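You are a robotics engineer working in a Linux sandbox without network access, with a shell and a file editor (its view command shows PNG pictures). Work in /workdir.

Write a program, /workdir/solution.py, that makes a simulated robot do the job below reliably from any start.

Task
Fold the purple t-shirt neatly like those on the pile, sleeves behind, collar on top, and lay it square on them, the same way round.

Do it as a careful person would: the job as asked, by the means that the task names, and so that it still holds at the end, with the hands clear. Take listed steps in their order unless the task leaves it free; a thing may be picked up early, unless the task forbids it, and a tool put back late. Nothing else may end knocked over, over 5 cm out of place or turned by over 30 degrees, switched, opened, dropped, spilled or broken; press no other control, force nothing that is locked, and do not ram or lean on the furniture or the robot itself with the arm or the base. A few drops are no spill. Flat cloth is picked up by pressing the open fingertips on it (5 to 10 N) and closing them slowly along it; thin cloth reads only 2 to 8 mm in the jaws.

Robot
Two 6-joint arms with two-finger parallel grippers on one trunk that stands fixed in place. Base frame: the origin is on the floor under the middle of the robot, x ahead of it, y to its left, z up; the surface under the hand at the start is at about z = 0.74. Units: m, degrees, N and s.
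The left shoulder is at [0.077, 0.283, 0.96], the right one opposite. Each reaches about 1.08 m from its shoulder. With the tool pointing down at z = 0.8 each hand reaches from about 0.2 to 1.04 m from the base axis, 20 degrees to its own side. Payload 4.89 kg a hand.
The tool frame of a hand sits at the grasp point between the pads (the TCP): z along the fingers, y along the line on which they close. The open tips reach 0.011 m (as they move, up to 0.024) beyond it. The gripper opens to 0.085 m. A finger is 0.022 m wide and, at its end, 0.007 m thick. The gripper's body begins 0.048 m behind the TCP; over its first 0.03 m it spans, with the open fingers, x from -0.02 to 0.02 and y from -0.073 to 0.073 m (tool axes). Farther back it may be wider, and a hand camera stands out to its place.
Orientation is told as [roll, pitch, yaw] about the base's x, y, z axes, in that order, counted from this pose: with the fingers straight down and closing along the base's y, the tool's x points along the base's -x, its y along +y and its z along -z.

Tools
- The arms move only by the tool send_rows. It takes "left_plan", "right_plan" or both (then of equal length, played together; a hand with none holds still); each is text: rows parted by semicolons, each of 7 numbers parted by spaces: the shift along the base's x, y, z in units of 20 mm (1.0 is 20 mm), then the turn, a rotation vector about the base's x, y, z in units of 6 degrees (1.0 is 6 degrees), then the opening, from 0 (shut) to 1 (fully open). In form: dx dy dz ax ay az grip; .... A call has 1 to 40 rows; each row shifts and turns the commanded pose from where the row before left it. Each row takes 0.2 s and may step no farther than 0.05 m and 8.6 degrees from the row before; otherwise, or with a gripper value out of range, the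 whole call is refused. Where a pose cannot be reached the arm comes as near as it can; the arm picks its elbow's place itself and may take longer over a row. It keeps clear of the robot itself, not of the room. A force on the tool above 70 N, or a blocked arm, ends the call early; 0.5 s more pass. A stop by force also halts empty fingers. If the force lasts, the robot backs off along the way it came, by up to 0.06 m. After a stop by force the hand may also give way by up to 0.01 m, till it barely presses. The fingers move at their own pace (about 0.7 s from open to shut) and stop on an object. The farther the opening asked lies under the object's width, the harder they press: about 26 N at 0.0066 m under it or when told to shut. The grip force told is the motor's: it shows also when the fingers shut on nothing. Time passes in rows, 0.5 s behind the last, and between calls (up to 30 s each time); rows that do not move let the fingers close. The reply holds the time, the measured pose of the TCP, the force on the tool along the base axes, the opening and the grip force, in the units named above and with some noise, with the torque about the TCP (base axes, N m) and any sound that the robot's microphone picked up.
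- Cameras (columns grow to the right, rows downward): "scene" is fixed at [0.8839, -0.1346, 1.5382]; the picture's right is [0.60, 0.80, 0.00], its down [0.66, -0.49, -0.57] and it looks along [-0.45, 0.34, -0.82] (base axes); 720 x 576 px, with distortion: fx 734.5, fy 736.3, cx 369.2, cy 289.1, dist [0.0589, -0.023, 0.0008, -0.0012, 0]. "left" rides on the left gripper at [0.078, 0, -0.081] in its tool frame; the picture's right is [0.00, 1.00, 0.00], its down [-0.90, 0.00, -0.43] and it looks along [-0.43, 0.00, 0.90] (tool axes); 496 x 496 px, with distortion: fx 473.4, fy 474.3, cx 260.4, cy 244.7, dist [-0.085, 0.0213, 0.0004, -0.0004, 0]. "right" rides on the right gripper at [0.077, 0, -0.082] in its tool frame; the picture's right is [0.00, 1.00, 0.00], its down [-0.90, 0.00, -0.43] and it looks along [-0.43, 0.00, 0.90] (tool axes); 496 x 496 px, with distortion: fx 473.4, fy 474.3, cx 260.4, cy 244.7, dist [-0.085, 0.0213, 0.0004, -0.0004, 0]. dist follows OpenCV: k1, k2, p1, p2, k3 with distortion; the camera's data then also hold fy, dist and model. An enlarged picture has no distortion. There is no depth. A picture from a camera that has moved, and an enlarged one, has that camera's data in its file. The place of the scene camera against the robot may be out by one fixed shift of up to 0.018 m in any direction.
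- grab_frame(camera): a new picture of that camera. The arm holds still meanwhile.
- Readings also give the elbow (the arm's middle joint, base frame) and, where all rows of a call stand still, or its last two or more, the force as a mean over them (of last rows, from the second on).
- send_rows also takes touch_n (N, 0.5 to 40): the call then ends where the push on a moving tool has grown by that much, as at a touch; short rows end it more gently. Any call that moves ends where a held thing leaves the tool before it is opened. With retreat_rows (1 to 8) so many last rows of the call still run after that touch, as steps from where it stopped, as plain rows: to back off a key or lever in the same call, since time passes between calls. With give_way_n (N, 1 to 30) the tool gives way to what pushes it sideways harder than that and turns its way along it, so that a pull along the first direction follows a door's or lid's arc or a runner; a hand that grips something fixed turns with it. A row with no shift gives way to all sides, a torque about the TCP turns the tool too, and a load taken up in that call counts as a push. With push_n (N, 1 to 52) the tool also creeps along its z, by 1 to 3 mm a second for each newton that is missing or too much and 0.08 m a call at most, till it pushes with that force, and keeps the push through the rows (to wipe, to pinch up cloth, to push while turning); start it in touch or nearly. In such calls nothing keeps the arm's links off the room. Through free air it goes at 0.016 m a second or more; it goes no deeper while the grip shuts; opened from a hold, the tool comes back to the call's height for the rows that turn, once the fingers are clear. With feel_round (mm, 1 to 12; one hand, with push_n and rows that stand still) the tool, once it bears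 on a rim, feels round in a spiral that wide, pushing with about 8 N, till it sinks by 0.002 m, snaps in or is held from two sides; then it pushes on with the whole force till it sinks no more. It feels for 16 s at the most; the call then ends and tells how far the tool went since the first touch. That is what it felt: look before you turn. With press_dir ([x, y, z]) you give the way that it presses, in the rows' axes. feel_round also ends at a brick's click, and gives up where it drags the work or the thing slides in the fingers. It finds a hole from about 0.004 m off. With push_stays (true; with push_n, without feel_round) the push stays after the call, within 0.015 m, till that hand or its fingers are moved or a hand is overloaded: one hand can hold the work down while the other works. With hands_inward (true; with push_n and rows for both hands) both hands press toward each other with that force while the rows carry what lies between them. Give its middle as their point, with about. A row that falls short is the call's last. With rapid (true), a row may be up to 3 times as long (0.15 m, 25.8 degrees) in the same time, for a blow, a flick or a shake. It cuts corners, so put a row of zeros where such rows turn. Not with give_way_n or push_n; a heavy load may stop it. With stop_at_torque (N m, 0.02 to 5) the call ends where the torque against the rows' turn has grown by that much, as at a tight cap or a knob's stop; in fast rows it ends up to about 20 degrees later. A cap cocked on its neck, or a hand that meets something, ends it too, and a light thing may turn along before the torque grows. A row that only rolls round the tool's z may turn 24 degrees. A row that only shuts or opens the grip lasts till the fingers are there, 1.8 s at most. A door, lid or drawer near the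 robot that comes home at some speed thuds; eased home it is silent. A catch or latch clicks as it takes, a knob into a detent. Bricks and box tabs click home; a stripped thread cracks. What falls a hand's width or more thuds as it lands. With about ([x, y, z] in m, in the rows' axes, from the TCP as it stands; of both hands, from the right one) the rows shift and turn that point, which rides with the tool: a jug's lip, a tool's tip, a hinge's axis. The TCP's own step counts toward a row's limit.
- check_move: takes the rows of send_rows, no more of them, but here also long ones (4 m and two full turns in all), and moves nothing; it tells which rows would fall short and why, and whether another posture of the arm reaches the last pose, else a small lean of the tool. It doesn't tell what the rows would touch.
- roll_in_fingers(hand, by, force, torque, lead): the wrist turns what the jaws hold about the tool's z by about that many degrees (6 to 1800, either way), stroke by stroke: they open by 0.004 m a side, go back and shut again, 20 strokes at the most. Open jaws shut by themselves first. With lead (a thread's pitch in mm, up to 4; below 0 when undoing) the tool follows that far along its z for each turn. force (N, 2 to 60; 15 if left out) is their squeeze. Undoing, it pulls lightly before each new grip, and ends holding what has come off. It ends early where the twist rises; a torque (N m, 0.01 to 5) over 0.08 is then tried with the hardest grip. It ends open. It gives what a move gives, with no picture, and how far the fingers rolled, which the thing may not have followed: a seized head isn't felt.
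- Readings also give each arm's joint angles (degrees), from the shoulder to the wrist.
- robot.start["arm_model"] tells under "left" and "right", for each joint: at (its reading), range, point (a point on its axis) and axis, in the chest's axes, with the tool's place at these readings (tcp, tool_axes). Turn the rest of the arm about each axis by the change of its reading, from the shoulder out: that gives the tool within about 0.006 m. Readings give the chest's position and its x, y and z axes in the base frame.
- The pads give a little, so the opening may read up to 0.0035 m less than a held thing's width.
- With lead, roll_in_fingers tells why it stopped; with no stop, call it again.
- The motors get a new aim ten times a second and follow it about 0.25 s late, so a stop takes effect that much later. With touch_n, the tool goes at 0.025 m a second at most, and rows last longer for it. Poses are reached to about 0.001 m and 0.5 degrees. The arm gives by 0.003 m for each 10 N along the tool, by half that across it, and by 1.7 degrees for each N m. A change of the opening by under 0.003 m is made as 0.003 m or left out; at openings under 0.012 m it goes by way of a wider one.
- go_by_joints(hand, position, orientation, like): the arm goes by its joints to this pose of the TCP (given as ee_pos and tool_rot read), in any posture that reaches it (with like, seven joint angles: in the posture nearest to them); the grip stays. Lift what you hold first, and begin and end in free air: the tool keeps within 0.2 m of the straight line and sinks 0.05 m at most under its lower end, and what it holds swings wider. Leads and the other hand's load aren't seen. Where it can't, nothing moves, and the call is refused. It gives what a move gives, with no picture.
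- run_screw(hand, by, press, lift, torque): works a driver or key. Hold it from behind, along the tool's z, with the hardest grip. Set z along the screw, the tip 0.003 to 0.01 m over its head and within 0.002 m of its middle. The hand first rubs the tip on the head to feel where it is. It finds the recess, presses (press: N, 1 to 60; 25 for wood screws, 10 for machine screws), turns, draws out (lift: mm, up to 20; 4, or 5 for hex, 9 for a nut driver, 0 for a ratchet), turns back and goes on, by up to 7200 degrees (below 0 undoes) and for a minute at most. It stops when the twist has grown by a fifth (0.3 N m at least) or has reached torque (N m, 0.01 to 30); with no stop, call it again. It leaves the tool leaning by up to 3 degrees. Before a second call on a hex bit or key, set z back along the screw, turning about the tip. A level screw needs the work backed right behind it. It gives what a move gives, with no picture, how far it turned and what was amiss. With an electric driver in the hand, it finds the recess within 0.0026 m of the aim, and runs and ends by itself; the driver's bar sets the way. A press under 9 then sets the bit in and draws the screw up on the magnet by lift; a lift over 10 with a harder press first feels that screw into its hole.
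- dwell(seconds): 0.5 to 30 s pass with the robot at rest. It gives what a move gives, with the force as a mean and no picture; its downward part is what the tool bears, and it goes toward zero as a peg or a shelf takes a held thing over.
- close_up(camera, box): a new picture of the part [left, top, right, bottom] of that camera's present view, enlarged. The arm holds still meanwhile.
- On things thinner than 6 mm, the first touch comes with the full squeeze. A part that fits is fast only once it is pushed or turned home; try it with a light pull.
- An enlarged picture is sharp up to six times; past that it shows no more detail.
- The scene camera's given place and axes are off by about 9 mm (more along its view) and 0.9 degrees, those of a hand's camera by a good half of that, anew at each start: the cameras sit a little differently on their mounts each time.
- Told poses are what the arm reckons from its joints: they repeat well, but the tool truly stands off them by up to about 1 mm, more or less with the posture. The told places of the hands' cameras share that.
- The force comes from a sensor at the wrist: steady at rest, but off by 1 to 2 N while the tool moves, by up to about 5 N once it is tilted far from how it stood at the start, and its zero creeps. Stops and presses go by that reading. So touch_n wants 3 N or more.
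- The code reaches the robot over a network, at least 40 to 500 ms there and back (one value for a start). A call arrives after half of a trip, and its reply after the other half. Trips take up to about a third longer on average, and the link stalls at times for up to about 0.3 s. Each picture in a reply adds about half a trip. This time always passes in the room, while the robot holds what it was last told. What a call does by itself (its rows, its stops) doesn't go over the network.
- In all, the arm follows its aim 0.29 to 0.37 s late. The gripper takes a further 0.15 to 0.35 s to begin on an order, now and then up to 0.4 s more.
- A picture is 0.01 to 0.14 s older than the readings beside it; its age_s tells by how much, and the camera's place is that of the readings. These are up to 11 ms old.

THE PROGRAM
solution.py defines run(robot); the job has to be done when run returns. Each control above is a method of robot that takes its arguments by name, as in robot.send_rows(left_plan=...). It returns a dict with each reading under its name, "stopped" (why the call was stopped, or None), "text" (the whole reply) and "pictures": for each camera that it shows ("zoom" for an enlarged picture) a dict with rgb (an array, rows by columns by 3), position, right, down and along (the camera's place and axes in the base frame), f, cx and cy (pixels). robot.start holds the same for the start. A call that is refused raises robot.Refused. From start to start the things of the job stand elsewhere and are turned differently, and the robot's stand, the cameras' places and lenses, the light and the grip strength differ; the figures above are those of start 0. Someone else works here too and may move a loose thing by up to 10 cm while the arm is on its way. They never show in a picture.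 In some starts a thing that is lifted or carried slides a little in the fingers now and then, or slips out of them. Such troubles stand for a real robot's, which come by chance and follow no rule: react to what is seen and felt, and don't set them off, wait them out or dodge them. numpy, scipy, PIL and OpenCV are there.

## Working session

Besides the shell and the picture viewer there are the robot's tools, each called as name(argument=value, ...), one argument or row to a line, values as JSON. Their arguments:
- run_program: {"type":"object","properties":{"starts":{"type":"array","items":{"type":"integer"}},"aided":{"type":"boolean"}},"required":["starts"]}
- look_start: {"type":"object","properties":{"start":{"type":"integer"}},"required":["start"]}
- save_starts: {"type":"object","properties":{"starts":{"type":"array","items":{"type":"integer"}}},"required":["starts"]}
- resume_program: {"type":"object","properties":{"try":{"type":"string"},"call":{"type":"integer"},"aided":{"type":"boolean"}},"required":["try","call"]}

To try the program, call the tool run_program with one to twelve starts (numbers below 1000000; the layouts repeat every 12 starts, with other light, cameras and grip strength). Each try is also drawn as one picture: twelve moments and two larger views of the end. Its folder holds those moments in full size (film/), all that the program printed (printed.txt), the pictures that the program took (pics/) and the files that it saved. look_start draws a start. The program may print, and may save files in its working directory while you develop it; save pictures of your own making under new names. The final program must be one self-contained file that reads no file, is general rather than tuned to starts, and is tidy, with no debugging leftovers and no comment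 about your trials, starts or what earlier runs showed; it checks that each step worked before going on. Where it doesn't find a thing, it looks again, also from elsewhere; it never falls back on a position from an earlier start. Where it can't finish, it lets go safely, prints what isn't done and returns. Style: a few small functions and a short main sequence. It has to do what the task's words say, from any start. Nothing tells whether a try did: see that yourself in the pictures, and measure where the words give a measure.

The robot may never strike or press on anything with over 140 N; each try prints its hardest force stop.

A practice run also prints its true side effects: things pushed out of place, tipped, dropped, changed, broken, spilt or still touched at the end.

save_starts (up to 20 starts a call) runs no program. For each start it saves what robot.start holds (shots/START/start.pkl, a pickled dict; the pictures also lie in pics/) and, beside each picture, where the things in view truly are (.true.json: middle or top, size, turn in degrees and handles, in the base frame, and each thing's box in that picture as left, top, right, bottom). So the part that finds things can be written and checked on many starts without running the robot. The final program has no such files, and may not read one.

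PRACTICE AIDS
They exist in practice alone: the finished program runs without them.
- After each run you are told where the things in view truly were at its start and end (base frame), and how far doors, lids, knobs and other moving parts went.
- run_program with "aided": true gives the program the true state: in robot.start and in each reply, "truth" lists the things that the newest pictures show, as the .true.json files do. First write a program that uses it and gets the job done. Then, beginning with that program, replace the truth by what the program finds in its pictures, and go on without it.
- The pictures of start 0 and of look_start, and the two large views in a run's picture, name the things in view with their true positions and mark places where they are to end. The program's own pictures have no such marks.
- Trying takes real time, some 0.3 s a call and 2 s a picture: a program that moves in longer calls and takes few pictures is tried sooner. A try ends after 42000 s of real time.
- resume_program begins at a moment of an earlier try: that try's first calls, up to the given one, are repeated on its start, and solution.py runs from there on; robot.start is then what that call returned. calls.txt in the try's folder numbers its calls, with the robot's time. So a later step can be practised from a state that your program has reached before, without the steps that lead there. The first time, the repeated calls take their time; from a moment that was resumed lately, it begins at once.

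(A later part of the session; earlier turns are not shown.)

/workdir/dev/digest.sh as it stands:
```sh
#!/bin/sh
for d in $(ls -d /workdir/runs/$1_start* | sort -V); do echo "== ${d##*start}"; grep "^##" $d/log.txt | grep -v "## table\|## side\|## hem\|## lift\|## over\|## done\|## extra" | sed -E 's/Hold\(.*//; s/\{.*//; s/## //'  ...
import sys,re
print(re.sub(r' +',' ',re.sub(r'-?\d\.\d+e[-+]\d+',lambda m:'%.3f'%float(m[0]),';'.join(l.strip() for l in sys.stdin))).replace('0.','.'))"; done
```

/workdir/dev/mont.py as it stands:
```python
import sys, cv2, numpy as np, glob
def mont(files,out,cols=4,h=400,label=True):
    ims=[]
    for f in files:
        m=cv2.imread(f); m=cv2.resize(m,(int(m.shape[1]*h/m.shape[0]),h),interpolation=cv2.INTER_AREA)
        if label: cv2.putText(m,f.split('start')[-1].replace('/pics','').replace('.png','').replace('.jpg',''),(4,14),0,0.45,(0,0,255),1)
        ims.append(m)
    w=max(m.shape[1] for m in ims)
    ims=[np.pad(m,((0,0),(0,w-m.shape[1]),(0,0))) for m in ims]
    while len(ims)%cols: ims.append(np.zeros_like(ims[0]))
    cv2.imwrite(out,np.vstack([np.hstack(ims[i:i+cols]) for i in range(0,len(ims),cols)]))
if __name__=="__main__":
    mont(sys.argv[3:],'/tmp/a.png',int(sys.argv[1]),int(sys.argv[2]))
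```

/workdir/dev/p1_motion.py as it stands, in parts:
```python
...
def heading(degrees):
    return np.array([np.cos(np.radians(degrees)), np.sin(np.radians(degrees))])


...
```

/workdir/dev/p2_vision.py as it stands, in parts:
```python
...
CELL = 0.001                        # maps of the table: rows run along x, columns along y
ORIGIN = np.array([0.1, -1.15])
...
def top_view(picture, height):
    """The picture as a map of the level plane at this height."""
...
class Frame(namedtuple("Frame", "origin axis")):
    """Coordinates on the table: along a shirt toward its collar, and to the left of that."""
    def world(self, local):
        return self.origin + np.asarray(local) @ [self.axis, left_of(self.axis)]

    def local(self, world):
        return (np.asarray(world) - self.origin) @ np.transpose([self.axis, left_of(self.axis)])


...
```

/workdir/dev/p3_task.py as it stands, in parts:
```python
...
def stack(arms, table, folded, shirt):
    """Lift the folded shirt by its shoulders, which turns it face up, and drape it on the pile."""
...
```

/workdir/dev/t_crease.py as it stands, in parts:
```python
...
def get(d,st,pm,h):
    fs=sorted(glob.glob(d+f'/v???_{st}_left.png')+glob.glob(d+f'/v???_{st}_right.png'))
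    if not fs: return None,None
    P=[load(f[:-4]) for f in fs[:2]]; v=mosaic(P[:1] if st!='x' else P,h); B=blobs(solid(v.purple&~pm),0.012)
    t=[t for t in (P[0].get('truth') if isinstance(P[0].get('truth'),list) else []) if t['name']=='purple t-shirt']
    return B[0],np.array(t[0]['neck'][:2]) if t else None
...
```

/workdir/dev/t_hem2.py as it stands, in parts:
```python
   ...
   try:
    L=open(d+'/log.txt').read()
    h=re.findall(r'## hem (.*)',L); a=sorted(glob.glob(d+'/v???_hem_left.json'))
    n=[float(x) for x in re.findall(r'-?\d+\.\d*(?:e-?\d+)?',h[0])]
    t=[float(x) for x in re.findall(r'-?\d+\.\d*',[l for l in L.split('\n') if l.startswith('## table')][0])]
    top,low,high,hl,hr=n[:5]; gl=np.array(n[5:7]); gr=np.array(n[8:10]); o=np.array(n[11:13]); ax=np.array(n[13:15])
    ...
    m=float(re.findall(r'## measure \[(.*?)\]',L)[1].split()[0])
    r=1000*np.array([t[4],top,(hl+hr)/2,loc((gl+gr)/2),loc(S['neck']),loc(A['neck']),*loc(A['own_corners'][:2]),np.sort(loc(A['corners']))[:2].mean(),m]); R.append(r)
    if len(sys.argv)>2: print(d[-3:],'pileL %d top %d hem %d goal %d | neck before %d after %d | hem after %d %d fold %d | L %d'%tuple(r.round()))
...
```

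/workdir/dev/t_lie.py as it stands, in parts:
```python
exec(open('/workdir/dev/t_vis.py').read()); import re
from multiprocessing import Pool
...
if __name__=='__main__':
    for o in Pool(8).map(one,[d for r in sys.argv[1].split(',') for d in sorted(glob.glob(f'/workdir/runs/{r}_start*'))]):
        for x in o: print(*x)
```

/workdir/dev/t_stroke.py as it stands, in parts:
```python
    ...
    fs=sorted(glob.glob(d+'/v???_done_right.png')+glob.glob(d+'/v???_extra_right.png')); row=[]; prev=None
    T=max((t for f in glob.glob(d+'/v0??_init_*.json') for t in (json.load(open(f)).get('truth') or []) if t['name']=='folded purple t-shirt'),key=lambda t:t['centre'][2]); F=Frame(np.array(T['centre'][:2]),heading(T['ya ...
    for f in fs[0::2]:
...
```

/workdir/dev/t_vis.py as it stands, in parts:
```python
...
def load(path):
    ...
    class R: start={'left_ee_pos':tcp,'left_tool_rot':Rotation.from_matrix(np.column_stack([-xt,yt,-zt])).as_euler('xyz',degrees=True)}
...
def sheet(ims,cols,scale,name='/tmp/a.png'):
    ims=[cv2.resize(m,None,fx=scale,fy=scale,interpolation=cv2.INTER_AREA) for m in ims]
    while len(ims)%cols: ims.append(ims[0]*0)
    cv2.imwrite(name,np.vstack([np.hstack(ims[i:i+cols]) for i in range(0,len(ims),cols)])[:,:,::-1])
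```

run_program(
  starts=[300,301,302,303,304,305,306,307,308,309,310,311],
  aided=true,
)

```text
start 300: the program ran to its end; ended at 723 s after 297 calls; force stops 0; side effects: none; picture: runs/032_start300/film.png
truly, at the start (base frame, m): purple t-shirt middle [0.683, 0.095, 0.766], its own corners (two of the hem, then the upper outer ends) [[0.702, 0.094, 0.741], [0.652, 0.138, 0.741], [0.62, 0.166, 0.745], [0.768, 0.045, 0.741]], the middle of its top edge [0.647, 0.204, 0.741], 24% lying open; folded purple t-shirt middle [0.53, -0.288, 0.771], turned -84.0 degrees; folded purple t-shirt middle [0.542, -0.279, 0.75], turned -86.0 degrees
truly, at the end (base frame, m): purple t-shirt middle [0.519, -0.294, 0.795], its own corners (two of the hem, then the upper outer ends) [[0.604, -0.236, 0.792], [0.594, -0.314, 0.789], [0.547, -0.356, 0.804], [0.522, -0.3, 0.802]], the middle of its top edge [0.635, -0.295, 0.783], 28% lying open; folded purple t-shirt middle [0.53, -0.288, 0.771], turned -84.0 degrees; folded purple t-shirt middle [0.542, -0.279, 0.75], turned -86.0 degrees

start 301: the program ran to its end; ended at 521 s after 236 calls; force stops 0; side effects: none; picture: runs/032_start301/film.png
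truly, at the start (base frame, m): purple t-shirt middle [0.747, 0.122, 0.766], its own corners (two of the hem, then the upper outer ends) [[0.766, 0.124, 0.741], [0.711, 0.162, 0.741], [0.676, 0.185, 0.745], [0.838, 0.084, 0.741]], the middle of its top edge [0.698, 0.227, 0.741], 24% lying open; folded purple t-shirt middle [0.783, -0.168, 0.771], turned -57.0 degrees; folded purple t-shirt middle [0.788, -0.163, 0.75], turned -60.0 degrees
truly, at the end (base frame, m): purple t-shirt middle [0.778, -0.179, 0.795], its own corners (two of the hem, then the upper outer ends) [[0.834, -0.116, 0.796], [0.864, -0.147, 0.79], [0.787, -0.194, 0.802], [0.8, -0.188, 0.797]], the middle of its top edge [0.873, -0.122, 0.783], 28% lying open

start 302: the program ran to its end; ended at 723 s after 323 calls; force stops 0; side effects: none; picture: runs/032_start302/film.png
truly, at the start (base frame, m): purple t-shirt middle [0.566, -0.033, 0.766], its own corners (two of the hem, then the upper outer ends) [[0.582, -0.043, 0.741], [0.56, 0.02, 0.741], [0.545, 0.059, 0.745], [0.617, -0.118, 0.741]], the middle of its top edge [0.587, 0.08, 0.741], 24% lying open; folded purple t-shirt middle [0.516, -0.263, 0.771], turned -109.0 degrees; folded purple t-shirt middle [0.525, -0.26, 0.75], turned -112.0 degrees
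truly, at the end (base frame, m): purple t-shirt middle [0.5, -0.254, 0.795], its own corners (two of the hem, then the upper outer ends) [[0.57, -0.271, 0.793], [0.555, -0.295, 0.789], [0.482, -0.3, 0.791], [0.506, -0.288, 0.793]], the middle of its top edge [0.605, -0.298, 0.783], 28% lying open; folded purple t-shirt middle [0.516, -0.263, 0.771], turned -109.0 degrees; folded purple t-shirt middle [0.525, -0.26, 0.75], turned -112.0 degrees

start 303: the program ran to its end; ended at 539 s after 235 calls; force stops 0; side effects: none; picture: runs/032_start303/film.png
truly, at the start (base frame, m): purple t-shirt middle [0.67, 0.031, 0.766], its own corners (two of the hem, then the upper outer ends) [[0.686, 0.019, 0.741], [0.669, 0.084, 0.741], [0.658, 0.125, 0.745], [0.713, -0.058, 0.741]], the middle of its top edge [0.702, 0.141, 0.741], 24% lying open; folded purple t-shirt middle [0.626, -0.251, 0.771], turned -87.0 degrees; folded purple t-shirt middle [0.638, -0.245, 0.75], turned -89.0 degrees
truly, at the end (base frame, m): purple t-shirt middle [0.623, -0.256, 0.796], its own corners (two of the hem, then the upper outer ends) [[0.71, -0.218, 0.793], [0.687, -0.273, 0.797], [0.644, -0.29, 0.791], [0.626, -0.245, 0.786]], the middle of its top edge [0.739, -0.246, 0.783], 26% lying open

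start 304: the program ran to its end; ended at 624 s after 276 calls; force stops 0; side effects: none; picture: runs/032_start304/film.png
truly, at the start (base frame, m): purple t-shirt middle [0.604, 0.044, 0.766], its own corners (two of the hem, then the upper outer ends) [[0.623, 0.04, 0.741], [0.581, 0.092, 0.741], [0.554, 0.125, 0.745], [0.68, -0.019, 0.741]], the middle of its top edge [0.588, 0.158, 0.741], 24% lying open; folded purple t-shirt middle [0.567, -0.243, 0.771], turned -83.0 degrees; folded purple t-shirt middle [0.579, -0.233, 0.75], turned -86.0 degrees
truly, at the end (base frame, m): purple t-shirt middle [0.56, -0.246, 0.795], its own corners (two of the hem, then the upper outer ends) [[0.633, -0.201, 0.788], [0.648, -0.243, 0.79], [0.553, -0.246, 0.786], [0.559, -0.169, 0.791]], the middle of its top edge [0.672, -0.226, 0.783], 26% lying open; folded purple t-shirt middle [0.572, -0.242, 0.771], turned -83.0 degrees

start 305: the program ran to its end; ended at 526 s after 234 calls; force stops 0; side effects: none; picture: runs/032_start305/film.png
truly, at the start (base frame, m): purple t-shirt middle [0.587, -0.306, 0.766], its own corners (two of the hem, then the upper outer ends) [[0.606, -0.307, 0.741], [0.559, -0.26, 0.741], [0.528, -0.231, 0.745], [0.67, -0.36, 0.741]], the middle of its top edge [0.558, -0.194, 0.741], 24% lying open; folded purple t-shirt middle [0.512, -0.6, 0.771], turned -100.0 degrees; folded purple t-shirt middle [0.522, -0.602, 0.75], turned -103.0 degrees
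truly, at the end (base frame, m): purple t-shirt middle [0.508, -0.589, 0.795], its own corners (two of the hem, then the upper outer ends) [[0.596, -0.58, 0.798], [0.571, -0.626, 0.787], [0.565, -0.557, 0.795], [0.502, -0.55, 0.791]], the middle of its top edge [0.626, -0.58, 0.783], 26% lying open; folded purple t-shirt middle [0.519, -0.602, 0.771], turned -101.0 degrees

start 306: the program ran to its end; ended at 624 s after 275 calls; force stops 0; side effects: none; picture: runs/032_start306/film.png
truly, at the start (base frame, m): purple t-shirt middle [0.657, 0.128, 0.766], its own corners (two of the hem, then the upper outer ends) [[0.672, 0.116, 0.741], [0.659, 0.182, 0.741], [0.651, 0.223, 0.745], [0.695, 0.037, 0.741]], the middle of its top edge [0.696, 0.237, 0.741], 24% lying open; folded purple t-shirt middle [0.566, -0.235, 0.771], turned -103.0 degrees; folded purple t-shirt middle [0.576, -0.235, 0.75], turned -106.0 degrees
truly, at the end (base frame, m): purple t-shirt middle [0.555, -0.239, 0.795], its own corners (two of the hem, then the upper outer ends) [[0.649, -0.232, 0.792], [0.644, -0.269, 0.796], [0.561, -0.253, 0.796], [0.558, -0.175, 0.79]], the middle of its top edge [0.665, -0.256, 0.784], 25% lying open; folded purple t-shirt middle [0.566, -0.235, 0.771], turned -103.0 degrees

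start 307: the program ran to its end; ended at 541 s after 241 calls; force stops 0; side effects: none; picture: runs/032_start307/film.png
truly, at the start (base frame, m): purple t-shirt middle [0.681, 0.133, 0.766], its own corners (two of the hem, then the upper outer ends) [[0.699, 0.13, 0.741], [0.656, 0.181, 0.741], [0.629, 0.213, 0.745], [0.758, 0.072, 0.741]], the middle of its top edge [0.661, 0.247, 0.741], 24% lying open; folded purple t-shirt middle [0.59, -0.363, 0.771], turned -66.0 degrees; folded purple t-shirt middle [0.597, -0.357, 0.75], turned -69.0 degrees
truly, at the end (base frame, m): purple t-shirt middle [0.576, -0.365, 0.795], its own corners (two of the hem, then the upper outer ends) [[0.64, -0.299, 0.789], [0.648, -0.395, 0.787], [0.596, -0.299, 0.796], [0.562, -0.338, 0.795]], the middle of its top edge [0.682, -0.322, 0.783], 27% lying open; folded purple t-shirt middle [0.59, -0.363, 0.771], turned -66.0 degrees; folded purple t-shirt middle [0.597, -0.357, 0.75], turned -69.0 degrees

start 308: the program ran to its end; ended at 680 s after 324 calls; force stops 0; side effects: none; picture: runs/032_start308/film.png
truly, at the start (base frame, m): purple t-shirt middle [0.484, -0.038, 0.766], its own corners (two of the hem, then the upper outer ends) [[0.5, -0.048, 0.741], [0.478, 0.015, 0.741], [0.463, 0.054, 0.745], [0.535, -0.123, 0.741]], the middle of its top edge [0.505, 0.075, 0.741], 24% lying open; folded purple t-shirt middle [0.384, -0.368, 0.771], turned -114.0 degrees; folded purple t-shirt middle [0.393, -0.363, 0.75], turned -116.0 degrees
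truly, at the end (base frame, m): purple t-shirt middle [0.388, -0.374, 0.794], its own corners (two of the hem, then the upper outer ends) [[0.48, -0.376, 0.787], [0.449, -0.434, 0.793], [0.42, -0.372, 0.795], [0.435, -0.388, 0.796]], the middle of its top edge [0.494, -0.425, 0.783], 29% lying open

start 309: the program ran to its end; ended at 561 s after 263 calls; force stops 0; side effects: none; picture: runs/032_start309/film.png
truly, at the start (base frame, m): purple t-shirt middle [0.675, 0.068, 0.766], its own corners (two of the hem, then the upper outer ends) [[0.692, 0.06, 0.741], [0.663, 0.12, 0.741], [0.645, 0.158, 0.745], [0.734, -0.011, 0.741]], the middle of its top edge [0.685, 0.183, 0.741], 24% lying open; folded purple t-shirt middle [0.576, -0.186, 0.771], turned -56.0 degrees; folded purple t-shirt middle [0.58, -0.18, 0.75], turned -58.0 degrees
truly, at the end (base frame, m): purple t-shirt middle [0.581, -0.18, 0.794], its own corners (two of the hem, then the upper outer ends) [[0.646, -0.122, 0.796], [0.661, -0.148, 0.791], [0.609, -0.211, 0.79], [0.553, -0.149, 0.79]], the middle of its top edge [0.679, -0.113, 0.783], 27% lying open

start 310: the program ran to its end; ended at 600 s after 261 calls; force stops 0; side effects: none; picture: runs/032_start310/film.png
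truly, at the start (base frame, m): purple t-shirt middle [0.593, 0.093, 0.766], its own corners (two of the hem, then the upper outer ends) [[0.611, 0.087, 0.741], [0.574, 0.143, 0.741], [0.551, 0.178, 0.745], [0.662, 0.023, 0.741]], the middle of its top edge [0.587, 0.208, 0.741], 24% lying open; folded purple t-shirt middle [0.507, -0.298, 0.771], turned -87.0 degrees; folded purple t-shirt middle [0.518, -0.292, 0.75], turned -90.0 degrees
truly, at the end (base frame, m): purple t-shirt middle [0.497, -0.301, 0.795], its own corners (two of the hem, then the upper outer ends) [[0.583, -0.258, 0.792], [0.58, -0.305, 0.795], [0.486, -0.284, 0.796], [0.55, -0.252, 0.795]], the middle of its top edge [0.604, -0.294, 0.783], 27% lying open; folded purple t-shirt middle [0.507, -0.299, 0.771], turned -87.0 degrees; folded purple t-shirt middle [0.518, -0.294, 0.75], turned -90.0 degrees
Not done: the shirt does not lie neatly folded on the pile (time).

start 311: the program ran to its end; ended at 594 s after 240 calls; force stops 0; side effects: none; picture: runs/032_start311/film.png
truly, at the start (base frame, m): purple t-shirt middle [0.638, -0.04, 0.766], its own corners (two of the hem, then the upper outer ends) [[0.657, -0.04, 0.741], [0.606, 0.003, 0.741], [0.574, 0.03, 0.745], [0.724, -0.088, 0.741]], the middle of its top edge [0.6, 0.069, 0.741], 24% lying open; folded purple t-shirt middle [0.618, -0.321, 0.771], turned -80.0 degrees; folded purple t-shirt middle [0.629, -0.309, 0.75], turned -83.0 degrees
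truly, at the end (base frame, m): purple t-shirt middle [0.608, -0.322, 0.795], its own corners (two of the hem, then the upper outer ends) [[0.682, -0.293, 0.79], [0.696, -0.333, 0.785], [0.623, -0.314, 0.803], [0.611, -0.309, 0.787]], the middle of its top edge [0.723, -0.313, 0.789], 27% lying open; folded purple t-shirt middle [0.621, -0.321, 0.771], turned -80.0 degrees
Not done: the shirt does not lie neatly folded on the pile (time).
```

```bash
cd /workdir/dev; ./digest.sh 032 | sed -E 's/;layers left [0-9]+ ([0-9.]+);layers right [0-9]+ ([0-9.]+)/;jaws \1 \2/g; s/spread //g; s/ None//g; s/\] \[-\.[0-9]+ -\.[0-9]+ ?\] \[\.[0-9]+ \.[0-9]+ ?\]/]/g' | cut -c1-1300
```

```text
== 300
0 [-] tips58;1 [.867 .267 .423 85] hem0;2 [.909 .289 .451 -175] flat;measure [ .421 .181 .989 -176.146] [.216 .011];measure [ .232 .186 .98 177.854] [.12 .008];stack (26, 0);jaws 8.8 6.8;final [-.032 -.005 .032 .887 .007 .992];verdict GOOD;mishap forced;offpile 3;4 [- UP] tips58;5 [-] tips58;6 [-] tips58;7 [-] tips58;8 [-] tips58;9 [-] tips58;10 [- UP] edge0;11 [.688 .303 .383 180 UP] shoulders72;12 [.704 .306 .333 70] hem0;13 [.919 .291 .438 175] flat;measure [ .416 .184 .992 175.046] [.217 .01 ];measure [ .227 .187 .979 172.046] [.12 .014];stack (26, 0);jaws 7.3 7.7;final [-.026 .011 .034 .878 .001 .981];final [-.015 .012 .034 .888 .011 .973];verdict GOOD
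== 301
0 [-] tips58;1 [.836 .304 .420 80] hem0;2 [.908 .304 .437 -175] flat;measure [ .424 .187 .981 -174.805] [.218 .005];measure [ .227 .208 .958 176.195] [.1 .009];stack (26, 0);jaws 7.2 9.1;final [-.037 .005 .025 .892 .006 .977];final [-.031 .005 .026 .903 .009 .977];verdict BAD the shirt sticks out over the edge of the pile;mishap the shirt sticks out over the edge of the pile;offpile 3;4 [- UP] tips58;5 [- UP] edge0;6 [.832 .253 .440 180 UP] shoulders72;7 [.762 .274 .375 75] hem0;8 [.937 .290 .441 180] flat;measure [ .424 .178 .991 177.276] [.222 .012];measure [ .228 .184 .996 169.276] [.122 .009];stack (26, 0);jaws 7.2 7.6;final [-.018 -.015 .044 .859 .013 .988];final [-.009 -.015 .043 .86 .018 .987];verdict GOOD
== 302
0 [-] tips58;1 [.836 .265 .410 80] hem0;2 [.920 .303 .433 180] flat;measure [ .422 .18 .998 -176.646] [.218 .007];measure [ .231 .183 .984 -178.646] [.12 .007];stack (26, 0);jaws 8.4 4.899;final [-.027 -.01 .037 .878 .005 .997];final [-.025 -.01 .037 .91 .009 1.001];verdict GOOD;mishap forced;offpile 3;4 [- UP] tips58;5 [-] tips0;6 [-] tips58;7 [-] tips58;8 [- UP] edge0;9 [.700 .226 .413 -125 UP] hem0F;mishap a hand fell short of its goal;10 [.727 .314 .444 180 UP] shoulders72;11 [.621 .253 .401 55] hem0;12 [.898 .254 .426 180] shoulders72;13 [.776 .278 .349 70 UP] hem0F;14 [.934 .300 .438 180] flat;measure [ .424 .18 1.006 -177.685] [.221 .002];measure [ .229 .184 1. -176.185] [ .121 -. ];stack (26, 0);jaws 6.7 6.5;final [-.034 -.002 .039 .86 -.001 .99 ];final [-.031 -.002 .037 .869 .001 .993];final [-.027 -.001 .037 .894 .003 .992];final [-.019 -. .037 .909 .006 .993];verdict GOOD
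== 303
0 [-] tips58;1 [.778 .244 .399 80] hem0;2 [.920 .295 .437 175] flat;measure [.418 .176 .980 177.300] [ .216 -.005];measure [ .236 .181 .991 177.82 ] [ .122 -.003];stack (26, 0);jaws 7.100 5.5;final [-.016 .002 .038 .897 .02 .994];verdict GOOD;mishap forced;offpile 3;4 [-] tips58;5 [-] tips58;6 [-] edge0;7 [.849 .314 .439 -19] shoulders72;8 [.849 .313 .442 85] hem0;9 [.943 .296 .444 175] flat;measure [.423 .167 1.000 177.100] [.219 .008];measure [.231 .170 .985 178.100] [.121 .004];stack (26, 0);jaws 8.0 7.100;final [-.01 -.01 .043 .859 .024 .986];verdict GOOD
== 304
0 [-] tips58;1 [.816 .279 .405 80] hem0;2 [.913 .313 .436 180] flat;measure [ .423 .186 .976 179.607] [.219 .012];measure [ .229 .188 .984 179.107] [.12 .012];stack (26, 0);jaws 8.1 7.7;final [-.029 . .031 .877 .001 .987];final [-.018 .001 .031 .891 .010 1.001];verdict GOOD;mishap forced;offpile 3;4 [- UP] tips58;5 [- UP] tips58;6 [-] edge0F;7 [.758 .224 .484 20 UP] hem0F;8 [.755 .222 .437 -24] tips58;9 [.948 .299 .442 -45] shoulders72;10 [.874 .310 .435 75] hem0;11 [.931 .272 .439 175] flat;measure [.421 .174 1.006 176.500] [ .22 -.006];measure [ .226 .176 .999 174.569] [ .12 -.004];stack (26, 0);jaws 7.100 8.7;final [-.028 -.000 .034 .882 -.001 1.001];final [-.02 . .034 .884 .006 .994];final [-.01 .001 .034 .883 .016 .99 ];verdict GOOD
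== 305
0 [-] tips58;1 [.838 .305 .424 85] hem0;2 [.929 .319 .438 175] flat;measure [ .428 .186 .991 179.196] [.221 .007];measure [ .236 .192 .98 178.196] [.122 .007];stack (26, 0);jaws 6.4 7.9;rewipe;final [-.022 .012 .032 .893 .005 .988];final [-.015 .012 .031 .899 .01 .98 ];verdict GOOD;mishap forced;offpile 3;4 [- UP] tips58;5 [-] edge0F;6 [.892 .318 .443 175] flat;measure [ .43 .179 .995 -178.995] [ .221 -.014];measure [ .232 .183 .987 -179.495] [ .12 -.011];stack (26, 0);jaws 7.3 6.4;rewipe;final [-.037 .002 .035 .828 .003 .985];final [-.027 .002 .035 .842 .01 .987];final [-.019 .003 .037 .852 .014 .981];final [-.012 .003 .036 .851 .019 .982];verdict GOOD
== 306
0 [-] tips58;1 [.783 .244 .408 80] hem0;2 [.905 .305 .437 180] flat;measure [ .417 .181 .975 179.71 ] [ .215 -.008];measure [ .231 .183 .982 -179.29 ] [ .119 -.005];stack (26, 0);jaws 8.0 6.4;final [-.028 -.007 .035 .882 .002 1. ];final [-.018 -.007 .036 .916 .011 1. ];verdict GOOD;mishap forced;offpile 3;4 [- UP] tips58;5 [-] tips58;6 [-] tips58;7 [-] tips58;8 [-] tips58;9 [.914 .285 .429 -50] shoulders72;10 [.831 .297 .439 70] hem0;11 [.911 .313 .441 180] flat;measure [ .426 .171 1.007 -177.600] [ .222 -.01 ];measure [ .225 .174 .988 -177.100] [ .119 -.003];stack (26, 0);jaws 7.6 7.6;final [-.025 -.015 .038 .844 .001 .982];final [-.018 -.015 .037 .872 .014 .977];verdict GOOD
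== 307
0 [-] tips58;1 [.764 .261 .401 75] hem0;2 [.924 .315 .447 180] flat;measure [ .426 .181 1.001 -179.95 ] [ .221 -.001];measure [ .228 .183 .987 -179.45 ] [.119 .001];stack (26, 0);jaws 8.200 7.4;final [-.034 -.006 .034 .867 .004 .987];final [-.027 -.006 .034 .897 .007 .993];verdict GOOD;mishap forced;offpile 3;4 [- UP] tips58;5 [.622 .251 .446 130] hem0;6 [.869 .285 .448 175 UP] shoulders72;7 [.759 .300 .364 80] hem0;8 [.920 .276 .450 -175] flat;measure [ .425 .178 .991 -173.981] [ .221 -.002];measure [ .233 .178 .986 -175.481] [.123 .004];stack (26, 0);jaws 8.6 7.0;final [-.023 .005 .036 .83 .002 1. ];final [-.013 .004 .034 .859 .011 .994];final [-.007 .003 .035 .872 .016 .989];verdict GOOD
== 308
0 [-] tips58;1 [.804 .311 .417 85] hem0;2 [.927 .313 .443 -175] flat;measure [ .422 .182 .989 -175.564] [.219 .01 ];measure [ .227 .185 .98 -174.564] [.119 .008];stack (26, 42);jaws 8.1 8.1;final [-.029 .003 .038 .832 .004 .994];final [-.021 .003 .036 .875 .012 .989];verdict GOOD;mishap forced;offpile 3;4 [-] edge0;5 [-] tips58;6 [-] edge0F;7 [.881 .312 .442 180] flat;measure [ .43 .205 .944 -174.796] [.207 .004];measure [ .229 .217 .925 -176.296] [.104 .007];mishap a fold is not neat;8 [-] tips58;9 [-] tips58;10 [-] edge0;11 [.871 .288 .417 110 UP] hem0F;12 [.924 .306 .440 180] flat;measure [ .428 .189 .976 -178.818] [.222 .004];measure [ .224 .196 .981 176.682] [.117 .007];stack (26, 42);jaws 8.1 8.1;final [-.033 .007 .036 .812 . .995];final [-.025 .006 .033 .837 .006 .994];final [-.015 .006 .033 .839 .017 .997];final [-.005 .006 .033 .837 .028 .993];verdict BAD the shirt does not lie smooth and square on the pile
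== 309
0 [-] tips58;1 [.869 .296 .425 85] hem0;2 [.925 .319 .438 180] flat;measure [ .428 .177 1.003 -176.627] [.221 .006];measure [ .223 .178 .997 -176.627] [.117 .006];stack (26, 0);jaws 7.7 8.0;final [-.038 -.001 .044 .88 .001 .999];final [-.027 -.002 .041 .876 .004 .99 ];final [-.018 -.003 .042 .864 .011 1. ];verdict GOOD;mishap forced;offpile 3;4 [- UP] tips58;5 [.633 .296 .423 -19] tips58;6 [.905 .266 .442 -45] shoulders72;7 [.888 .308 .438 75] hem0;8 [.927 .291 .450 -175] flat;measure [ .422 .175 1.001 -176.900] [ .219 -. ];measure [ .228 .178 .994 176.508] [.119 .001];stack (26, 0);jaws 7.7 7.2;final [-.034 -.002 .042 .775 .003 1.001];final [-.025 -.002 .039 .812 .006 1.005];final [-.014 -.002 .04 .82 .018 1.002];final [-.003 -.002 .038 .839 .028 .999];verdict BAD the shirt does not lie smooth and square on the pile
== 310
0 [-] tips58;1 [.810 .222 .414 80] hem0;2 [.873 .262 .443 180] shoulders72;3 [.762 .254 .355 70 UP] hem0F;4 [.919 .265 .441 180] flat;measure [ .431 .205 .965 -178.848] [.205 .012];measure [ .231 .218 .946 -179.848] [.113 .027];mishap a fold is not neat;5 [-] tips58;6 [-] drag drag;mishap stopped in row 4 (left hand): the held thing left the tool; the commanded pose is now the measured one;7 [-] drag drag;8 [-] tips58;9 [-] tips58;10 [.839 .309 .414 35] shoulders72;11 [.917 .297 .431 59] hem0;12 [.923 .301 .438 180] flat;measure [.423 .177 1.010 178.300] [.22 .001];measure [ .228 .182 .988 177.896] [.121 .003];stack (26, 0);jaws 9.2 8.1;final [-.023 -.014 .04 .849 .008 .993];final [-.019 -.012 .04 .872 .012 .993];verdict GOOD;mishap forced;mishap time
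== 311
0 [-] tips58;1 [.843 .265 .430 90] hem0;2 [.922 .284 .441 180] flat;measure [ .429 .195 .974 -175.278] [ .22 -.002];mishap stopped in row 4 (left hand): the held thing left the tool; the commanded pose is now the measured one;3 [-] drag drag;4 [-] tips58;5 [-] tips58;6 [-] tips58;7 [.661 .302 .303 59] hem0;8 [.949 .301 .447 175 UP] shoulders72;9 [.769 .308 .367 70] hem0;10 [.935 .277 .441 -175] flat;measure [ .421 .172 1.000 -177.800] [.22 .002];measure [ .227 .174 .989 -174.300] [.12 .005];stack (26, 0);jaws 8.0 7.6;final [-.025 -.011 .037 .863 .002 1.005];final [-.017 -.01 .037 .886 .007 1.006];final [-.007 -.01 .039 .885 .013 1.004];verdict GOOD;mishap forced;mishap time
```

```bash
cd /workdir/dev; cat > t_end.py <<'EOF'
"""t_end.py RUNS [first]: last (or first) top view of each pass with truth"""
exec(open('/workdir/dev/t_vis.py').read()); import re
ims=[]; R=[]
for d in [d for r in sys.argv[1].split(',') for d in sorted(glob.glob(f'/workdir/runs/{r}_start*'))]:
    k=d[-3:]; L=open(d+'/log.txt').read()
    n=[float(x) for x in re.findall(r'-?\d+\.\d*',[l for l in L.split('\n') if l.startswith('## table')][0])]
    T=max((t for f in glob.glob(d+'/v0??_init_*.json') for t in (json.load(open(f)).get('truth') or []) if t['name']=='folded purple t-shirt'),key=lambda t:t['centre'][2]); F=Frame(np.array(T['centre'][:2]),heading(T['yaw']+90))
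    for st in ('done','rdone'):
        fs=sorted(glob.glob(d+f'/v???_{st}_right.png'))
        if not fs: continue
        f=fs[1 if len(sys.argv)>2 else -1]; P=load(f[:-4]); B=[t for t in P['truth'] if t['name']=='purple t-shirt'][0]
        cb=F.local(np.array(B['corners'])[:,:2])*1000; cb=cb[np.argsort(cb[:,0])]; near=cb[:2][np.argsort(cb[:2,1])]; far=cb[2:][np.argsort(cb[2:,1])]
        r=[*F.local(B['neck'][:2])*1000,B['neck'][2]*1000-782,*F.local(np.array(B['own_corners'])[:2,:2])[:,0]*1000,*near.ravel(),*far.ravel(),*F.local(B['centre'][:2])*1000,B['top_z']*1000-782,len(fs)/2-1]; R.append(r)
        print(k,st[0],'neck %3d %3d z%2d hem %3d %3d | near %4d %4d, %4d %3d far %3d %4d, %3d %3d | mid %3d %3d h %d strokes %d'%tuple(np.round(r)))
        v=top_view(P,0.80); g=np.stack(np.meshgrid(np.arange(0.15,-0.14,-0.0005),np.arange(0.13,-0.13,-0.0005),indexing='ij'),-1)
        c=np.float32((F.world(g)-ORIGIN)/CELL); im=cv2.remap(v.rgb,c[...,1],c[...,0],cv2.INTER_CUBIC)
        im=np.uint8(np.clip(np.float32(im)*(125/np.median(im[200:440,160:400].mean(2))),0,255))
        cv2.rectangle(im,(260-189,300-229),(260+189,300+229),(255,0,0),2); cv2.putText(im,k+' '+st,(4,30),0,1,(255,0,0),2); ims.append(im)
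print(np.mean(R,0).round().astype(int).tolist())
sheet(ims,6,0.5)
EOF
python3 t_end.py 032
```

```text
300 d neck 107  -2 z 5 hem  73  71 | near -113  -89, -109  95 far  89  -85,  77  83 | mid -15   1 h 37 strokes 0
300 r neck 104 -18 z 1 hem  79  61 | near -105  -96,  -99  98 far  93  -89,  81  85 | mid -12  -5 h 37 strokes 1
301 d neck 104  -9 z 2 hem  59  60 | near -101 -112, -124  86 far  77 -106,  70  95 | mid -18 -12 h 42 strokes 1
301 r neck 101 -10 z 1 hem  71  79 | near -100 -104, -106  81 far 106  -87,  88  85 | mid -10  -7 h 36 strokes 1
302 d neck 103  -4 z 1 hem  82  45 | near -113  -93, -104  84 far  89  -94,  81  86 | mid -16  -6 h 40 strokes 1
302 r neck  96  -4 z 1 hem  54  47 | near -118  -82, -103 100 far  90  -84,  93  85 | mid -18   3 h 35 strokes 3
303 d neck 112   5 z 1 hem  85  53 | near -114  -77,  -92  97 far  95  -90,  97  85 | mid  -7   2 h 40 strokes 0
303 r neck 113  -1 z 1 hem  86  60 | near  -86 -101, -106  77 far 119  -63,  94  81 | mid  -3  -5 h 36 strokes 0
304 d neck 107  -6 z 1 hem  72  49 | near -105  -81, -101 106 far  99  -84,  90  97 | mid -11   5 h 42 strokes 1
304 r neck 106   4 z 1 hem  71  80 | near  -95  -97, -102  74 far 112  -72,  97  81 | mid  -7  -2 h 38 strokes 2
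305 d neck  96  13 z 1 hem  63  62 | near -102  -92, -111  94 far 105  -60,  76 102 | mid -13   2 h 36 strokes 1
305 r neck 109  39 z 1 hem  79  63 | near  -99  -81,  -98  84 far 109  -69,  95  90 | mid  -6  10 h 44 strokes 3
306 d neck 100   6 z 1 hem  65  50 | near -110  -96, -110  79 far 103  -79,  86  88 | mid -14   1 h 41 strokes 1
306 r neck 101   2 z 2 hem  80  84 | near  -92 -102, -106  70 far 101  -79,  90  74 | mid -10  -6 h 40 strokes 1
307 d neck  90   1 z 3 hem  73  65 | near -103 -100, -118  74 far 101  -77,  71  96 | mid -17   0 h 34 strokes 1
307 r neck 101   0 z 1 hem  72  40 | near -103  -90, -108  93 far 101  -86,  94  84 | mid -14   4 h 33 strokes 2
308 d neck 105  -8 z 1 hem  68  73 | near -100  -90,  -98  93 far  93  -83,  80  86 | mid -14  -4 h 43 strokes 1
308 r neck 124  -7 z 1 hem  91  86 | near  -88 -100,  -95  87 far 108  -98,  96  93 | mid   6  -4 h 32 strokes 3
309 d neck  99  -4 z 5 hem  94  62 | near  -91  -86,  -99  85 far  98  -83, 100  88 | mid  -6  -1 h 41 strokes 2
309 r neck 126   3 z 1 hem  94  92 | near  -88  -83,  -91  89 far 125  -78, 106  88 | mid   8   2 h 33 strokes 3
310 d neck  97  -1 z 1 hem  78  73 | near -102 -100, -110  77 far 103  -77,  84  90 | mid -10  -2 h 35 strokes 1
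311 d neck 105 -10 z 7 hem  68  75 | near -109  -84, -102  91 far 102  -87, 106  76 | mid -10   1 h 34 strokes 2
[105, -1, 2, 75, 65, -102, -93, -104, 87, 101, -82, 89, 87, -10, -1, 38, 1]
```

View /tmp/a.png

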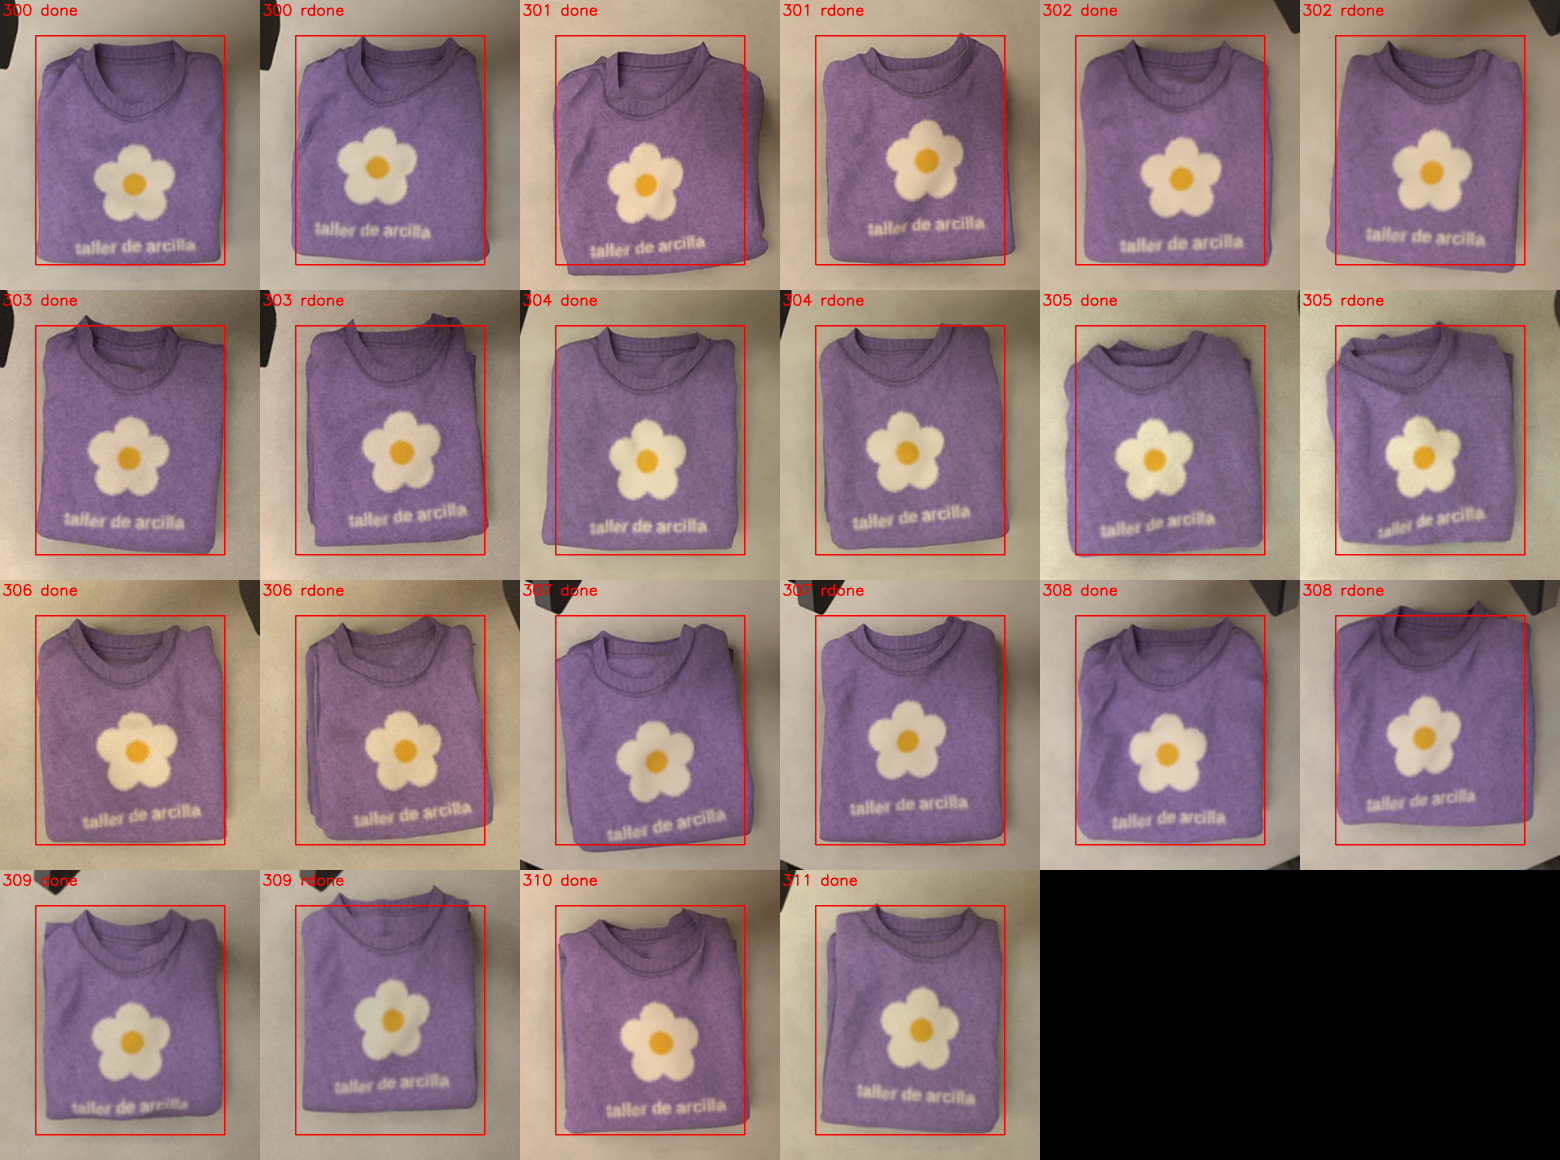

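```bash
cd /workdir/dev; grep -A12 "^## over" ../runs/032_start305/log.txt | cut -c1-330; grep "^## stack" ../runs/032_start305/log.txt | cut -c1-500; python3 t_stroke.py 032 305 0.5; cp /tmp/a.png /tmp/b.png; ls ../runs/032_start305/*rewipe*
```

```text
## over
[99 send13 t=207.7 real=3077] l: [0.547, -0.509, 0.821] [-14, 47, 74] F=[-1.5, -2.6, 2.6] w=0.0064 r: [0.532, -0.68, 0.828] [0, 0, 80] F=[-0.4, 3.6, 0.6] w=0.0084 
[100 send14 t=211.4 real=3194] l: [0.614, -0.484, 0.855] [-34, 57, 61] F=[-0.3, 0.0, 0.9] w=0.0552 r: [0.623, -0.698, 0.868] [0, 0, 80] F=[0.0, 1.4, 0.0] w=0.0552 
[101 send3 t=212.9 real=3198] l: [0.614, -0.484, 0.975] [-34, 57, 61] F=[-0.4, -0.1, 0.9] w=0.0552 r: [0.623, -0.697, 0.989] [0, 0, 80] F=[0.6, 0.5, -0.1] w=0.0552 
## rewipe
[102 send21 t=217.9 real=3211] l: [0.42, 0.42, 1.153] [0, 0, 0] F=[0.6, -0.2, 0.5] w=0.0845 
[103 send7 t=220.2 real=3216] r: [0.515, -0.521, 0.876] [0, 0, 80] F=[0.0, 0.9, 0.1] w=0.0167 
[104 send11 t=223.3 real=3257] r: [0.633, -0.543, 0.887] [0, 0, 80] F=[-0.1, 0.1, -1.0] w=0.0167 
## done
[105 send10 t=226.4 real=3265] l: [0.42, 0.42, 1.154] [0, 0, 0] F=[1.0, -0.3, 0.3] w=0.0845 r: [0.366, -0.597, 1.109] [0, -1, 0] F=[0.9, 1.0, 0.1] w=0.0851 
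[106 v106_done_right] {'own_corners': [[0.581, -0.574, 0.788], [0.569, -0.63, 0.792], [0.489, -0.609, 0.794], [0.529, -0.63, 0.791]], 'neck': [0.607, -0.604, 0.783], 'lies_open': 0.28, 'top_z': 0.816}
[107 send4 t=228.6 real=3271] l: [0.42, 0.42, 1.154] [0, 0, 0] F=[0.4, -0.3, 0.1] w=0.0845 r: [0.528, -0.596, 1.085] [0, 23, 0] F=[0.0, 0.7, 0.1] w=0.0851 
[108 v108_done_right] {'own_corners': [[0.581, -0.574, 0.788], [0.569, -0.63, 0.792], [0.489, -0.609, 0.794], [0.529, -0.63, 0.791]], 'neck': [0.607, -0.604, 0.783], 'lies_open': 0.28, 'top_z': 0.816}
--
## over
[201 send13 t=456.2 real=7690] l: [0.548, -0.513, 0.82] [-18, 51, 70] F=[-1.7, -2.6, 3.3] w=0.0073 r: [0.531, -0.675, 0.828] [0, 0, 79] F=[-0.6, 4.0, 1.0] w=0.0064 
[202 send14 t=460.0 real=7819] l: [0.611, -0.482, 0.856] [-33, 58, 60] F=[-0.2, -0.2, 0.9] w=0.0557 r: [0.622, -0.694, 0.869] [0, 0, 79] F=[-0.2, 0.7, -0.8] w=0.0557 
[203 send3 t=461.6 real=7823] l: [0.611, -0.482, 0.976] [-33, 58, 60] F=[0.0, -0.1, 0.7] w=0.0557 r: [0.622, -0.694, 0.989] [0, 0, 79] F=[0.3, 0.9, -0.5] w=0.0557 
## rewipe
[204 send21 t=466.7 real=7834] l: [0.42, 0.42, 1.154] [0, 0, 0] F=[0.6, -0.1, 0.2] w=0.084 
[205 send7 t=469.0 real=7839] r: [0.515, -0.526, 0.877] [0, 0, 79] F=[-0.1, 1.1, -0.4] w=0.0172 
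[206 send11 t=472.0 real=7881] r: [0.633, -0.548, 0.886] [0, 0, 79] F=[0.1, 0.7, -0.1] w=0.0172 
## done
[207 send10 t=474.9 real=7888] l: [0.42, 0.42, 1.154] [0, 0, 0] F=[0.9, 0.0, 0.0] w=0.084 r: [0.365, -0.596, 1.109] [0, -1, 0] F=[0.7, 1.6, -0.8] w=0.0847 
[208 v208_rdone_right] {'own_corners': [[0.58, -0.576, 0.802], [0.564, -0.624, 0.787], [0.545, -0.549, 0.799], [0.496, -0.549, 0.791]], 'neck': [0.612, -0.573, 0.791], 'lies_open': 0.25, 'top_z': 0.825}
[209 send4 t=477.9 real=7896] l: [0.42, 0.42, 1.154] [0, 0, 0] F=[0.7, 0.3, 0.2] w=0.084 r: [0.527, -0.596, 1.086] [0, 23, 0] F=[0.1, 1.3, -0.3] w=0.0847 
[210 v210_rdone_right] {'own_corners': [[0.58, -0.576, 0.802], [0.564, -0.624, 0.787], [0.545, -0.549, 0.799], [0.496, -0.549, 0.791]], 'neck': [0.612, -0.573, 0.791], 'lies_open': 0.25, 'top_z': 0.825}
## stack (26, 0) {'left': Grasp(pose=([ 4.785e-01, 7.207e-02, 7.643e-01, 8.819e+01, 2.494e+01, -3.403e+01, 9.817e-01]), sweep=([ 0.033 , -0.001, -0.018])), 'right': Grasp(pose=([ 4.635e-01, -8.120e-02, 7.582e-01, 8.819e+01, 2.598e+01, -8.185e-01, 9.817e-01]), sweep=([ 0.033 , -0.001, -0.018]))}
## stack (26, 0) {'left': Grasp(pose=([ 4.824e-01, 7.304e-02, 7.646e-01, 9.050e+01, 2.630e+01, -3.501e+01, 9.817e-01]), sweep=([ 0.033 , 0.000, -0.018])), 'right': Grasp(pose=([ 4.750e-01, -7.199e-02, 7.582e-01, 9.050e+01, 2.599e+01, 2.293e-01, 9.817e-01]), sweep=([ 0.033 , 0.000, -0.018]))}
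305 /v106_done neck [94. 13.] 1 hem [63. 61.] near [-115. -105.] far [74. 92.] mid [-17.   2.] h 34
305 /v113_done neck [96. 13.] 1 hem [63. 62.] near [-111. -102.] far [ 76. 105.] mid [-13.   2.] h 36ls: cannot access '../runs/032_start305/*rewipe*': No such file or directory
```

```bash
cd /workdir/dev; python3 t_end.py 029,032 first | grep "^257\|^281\|^305"; python3 - <<'EOF'
import cv2,glob
fs=sorted(glob.glob('/workdir/runs/032_start305/v???_*done_right.png'))
print(fs)
EOF
python3 mont.py 4 380 $(ls ../runs/032_start305/v???_*done_right.png | sed -n '2p;4p;6p;12p') ../runs/029_start257/v*rewipe_scene.png ../runs/029_start281/v*rewipe_scene.png $(ls ../runs/029_start257/v???_done_right.png | sed -n 2p) $(ls ../runs/029_start281/v???_done_right.png | sed -n 2p)
```

```text
257 d neck 123 -12 z-9 hem  80  83 | near  -90  -74,  -79 109 far 112  -84, 128  77 | mid   6   9 h 44 strokes 0
281 d neck 100  10 z 1 hem  70  45 | near -114  -72, -108 104 far  85  -81,  87 101 | mid -17   7 h 40 strokes 0
305 d neck  94  13 z 1 hem  63  61 | near -105  -93, -115  93 far  92  -70,  74 102 | mid -17   2 h 34 strokes 1
305 r neck  94  44 z 9 hem  63  55 | near -109  -81, -109  86 far  92  -63,  79  96 | mid -17  11 h 43 strokes 3
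['/workdir/runs/032_start305/v106_done_right.png', '/workdir/runs/032_start305/v108_done_right.png', '/workdir/runs/032_start305/v113_done_right.png', '/workdir/runs/032_start305/v115_done_right.png', '/workdir/runs/032_start305/v208_rdone_right.png', '/workdir/runs/032_start305/v210_rdone_right.png', '/workdir/runs/032_start305/v215_rdone_right.png', '/workdir/runs/032_start305/v217_rdone_right.png', '/workdir/runs/032_start305/v222_rdone_right.png', '/workdir/runs/032_start305/v224_rdone_right.png', '/workdir/runs/032_start305/v229_rdone_right.png', '/workdir/runs/032_start305/v231_rdone_right.png']
```

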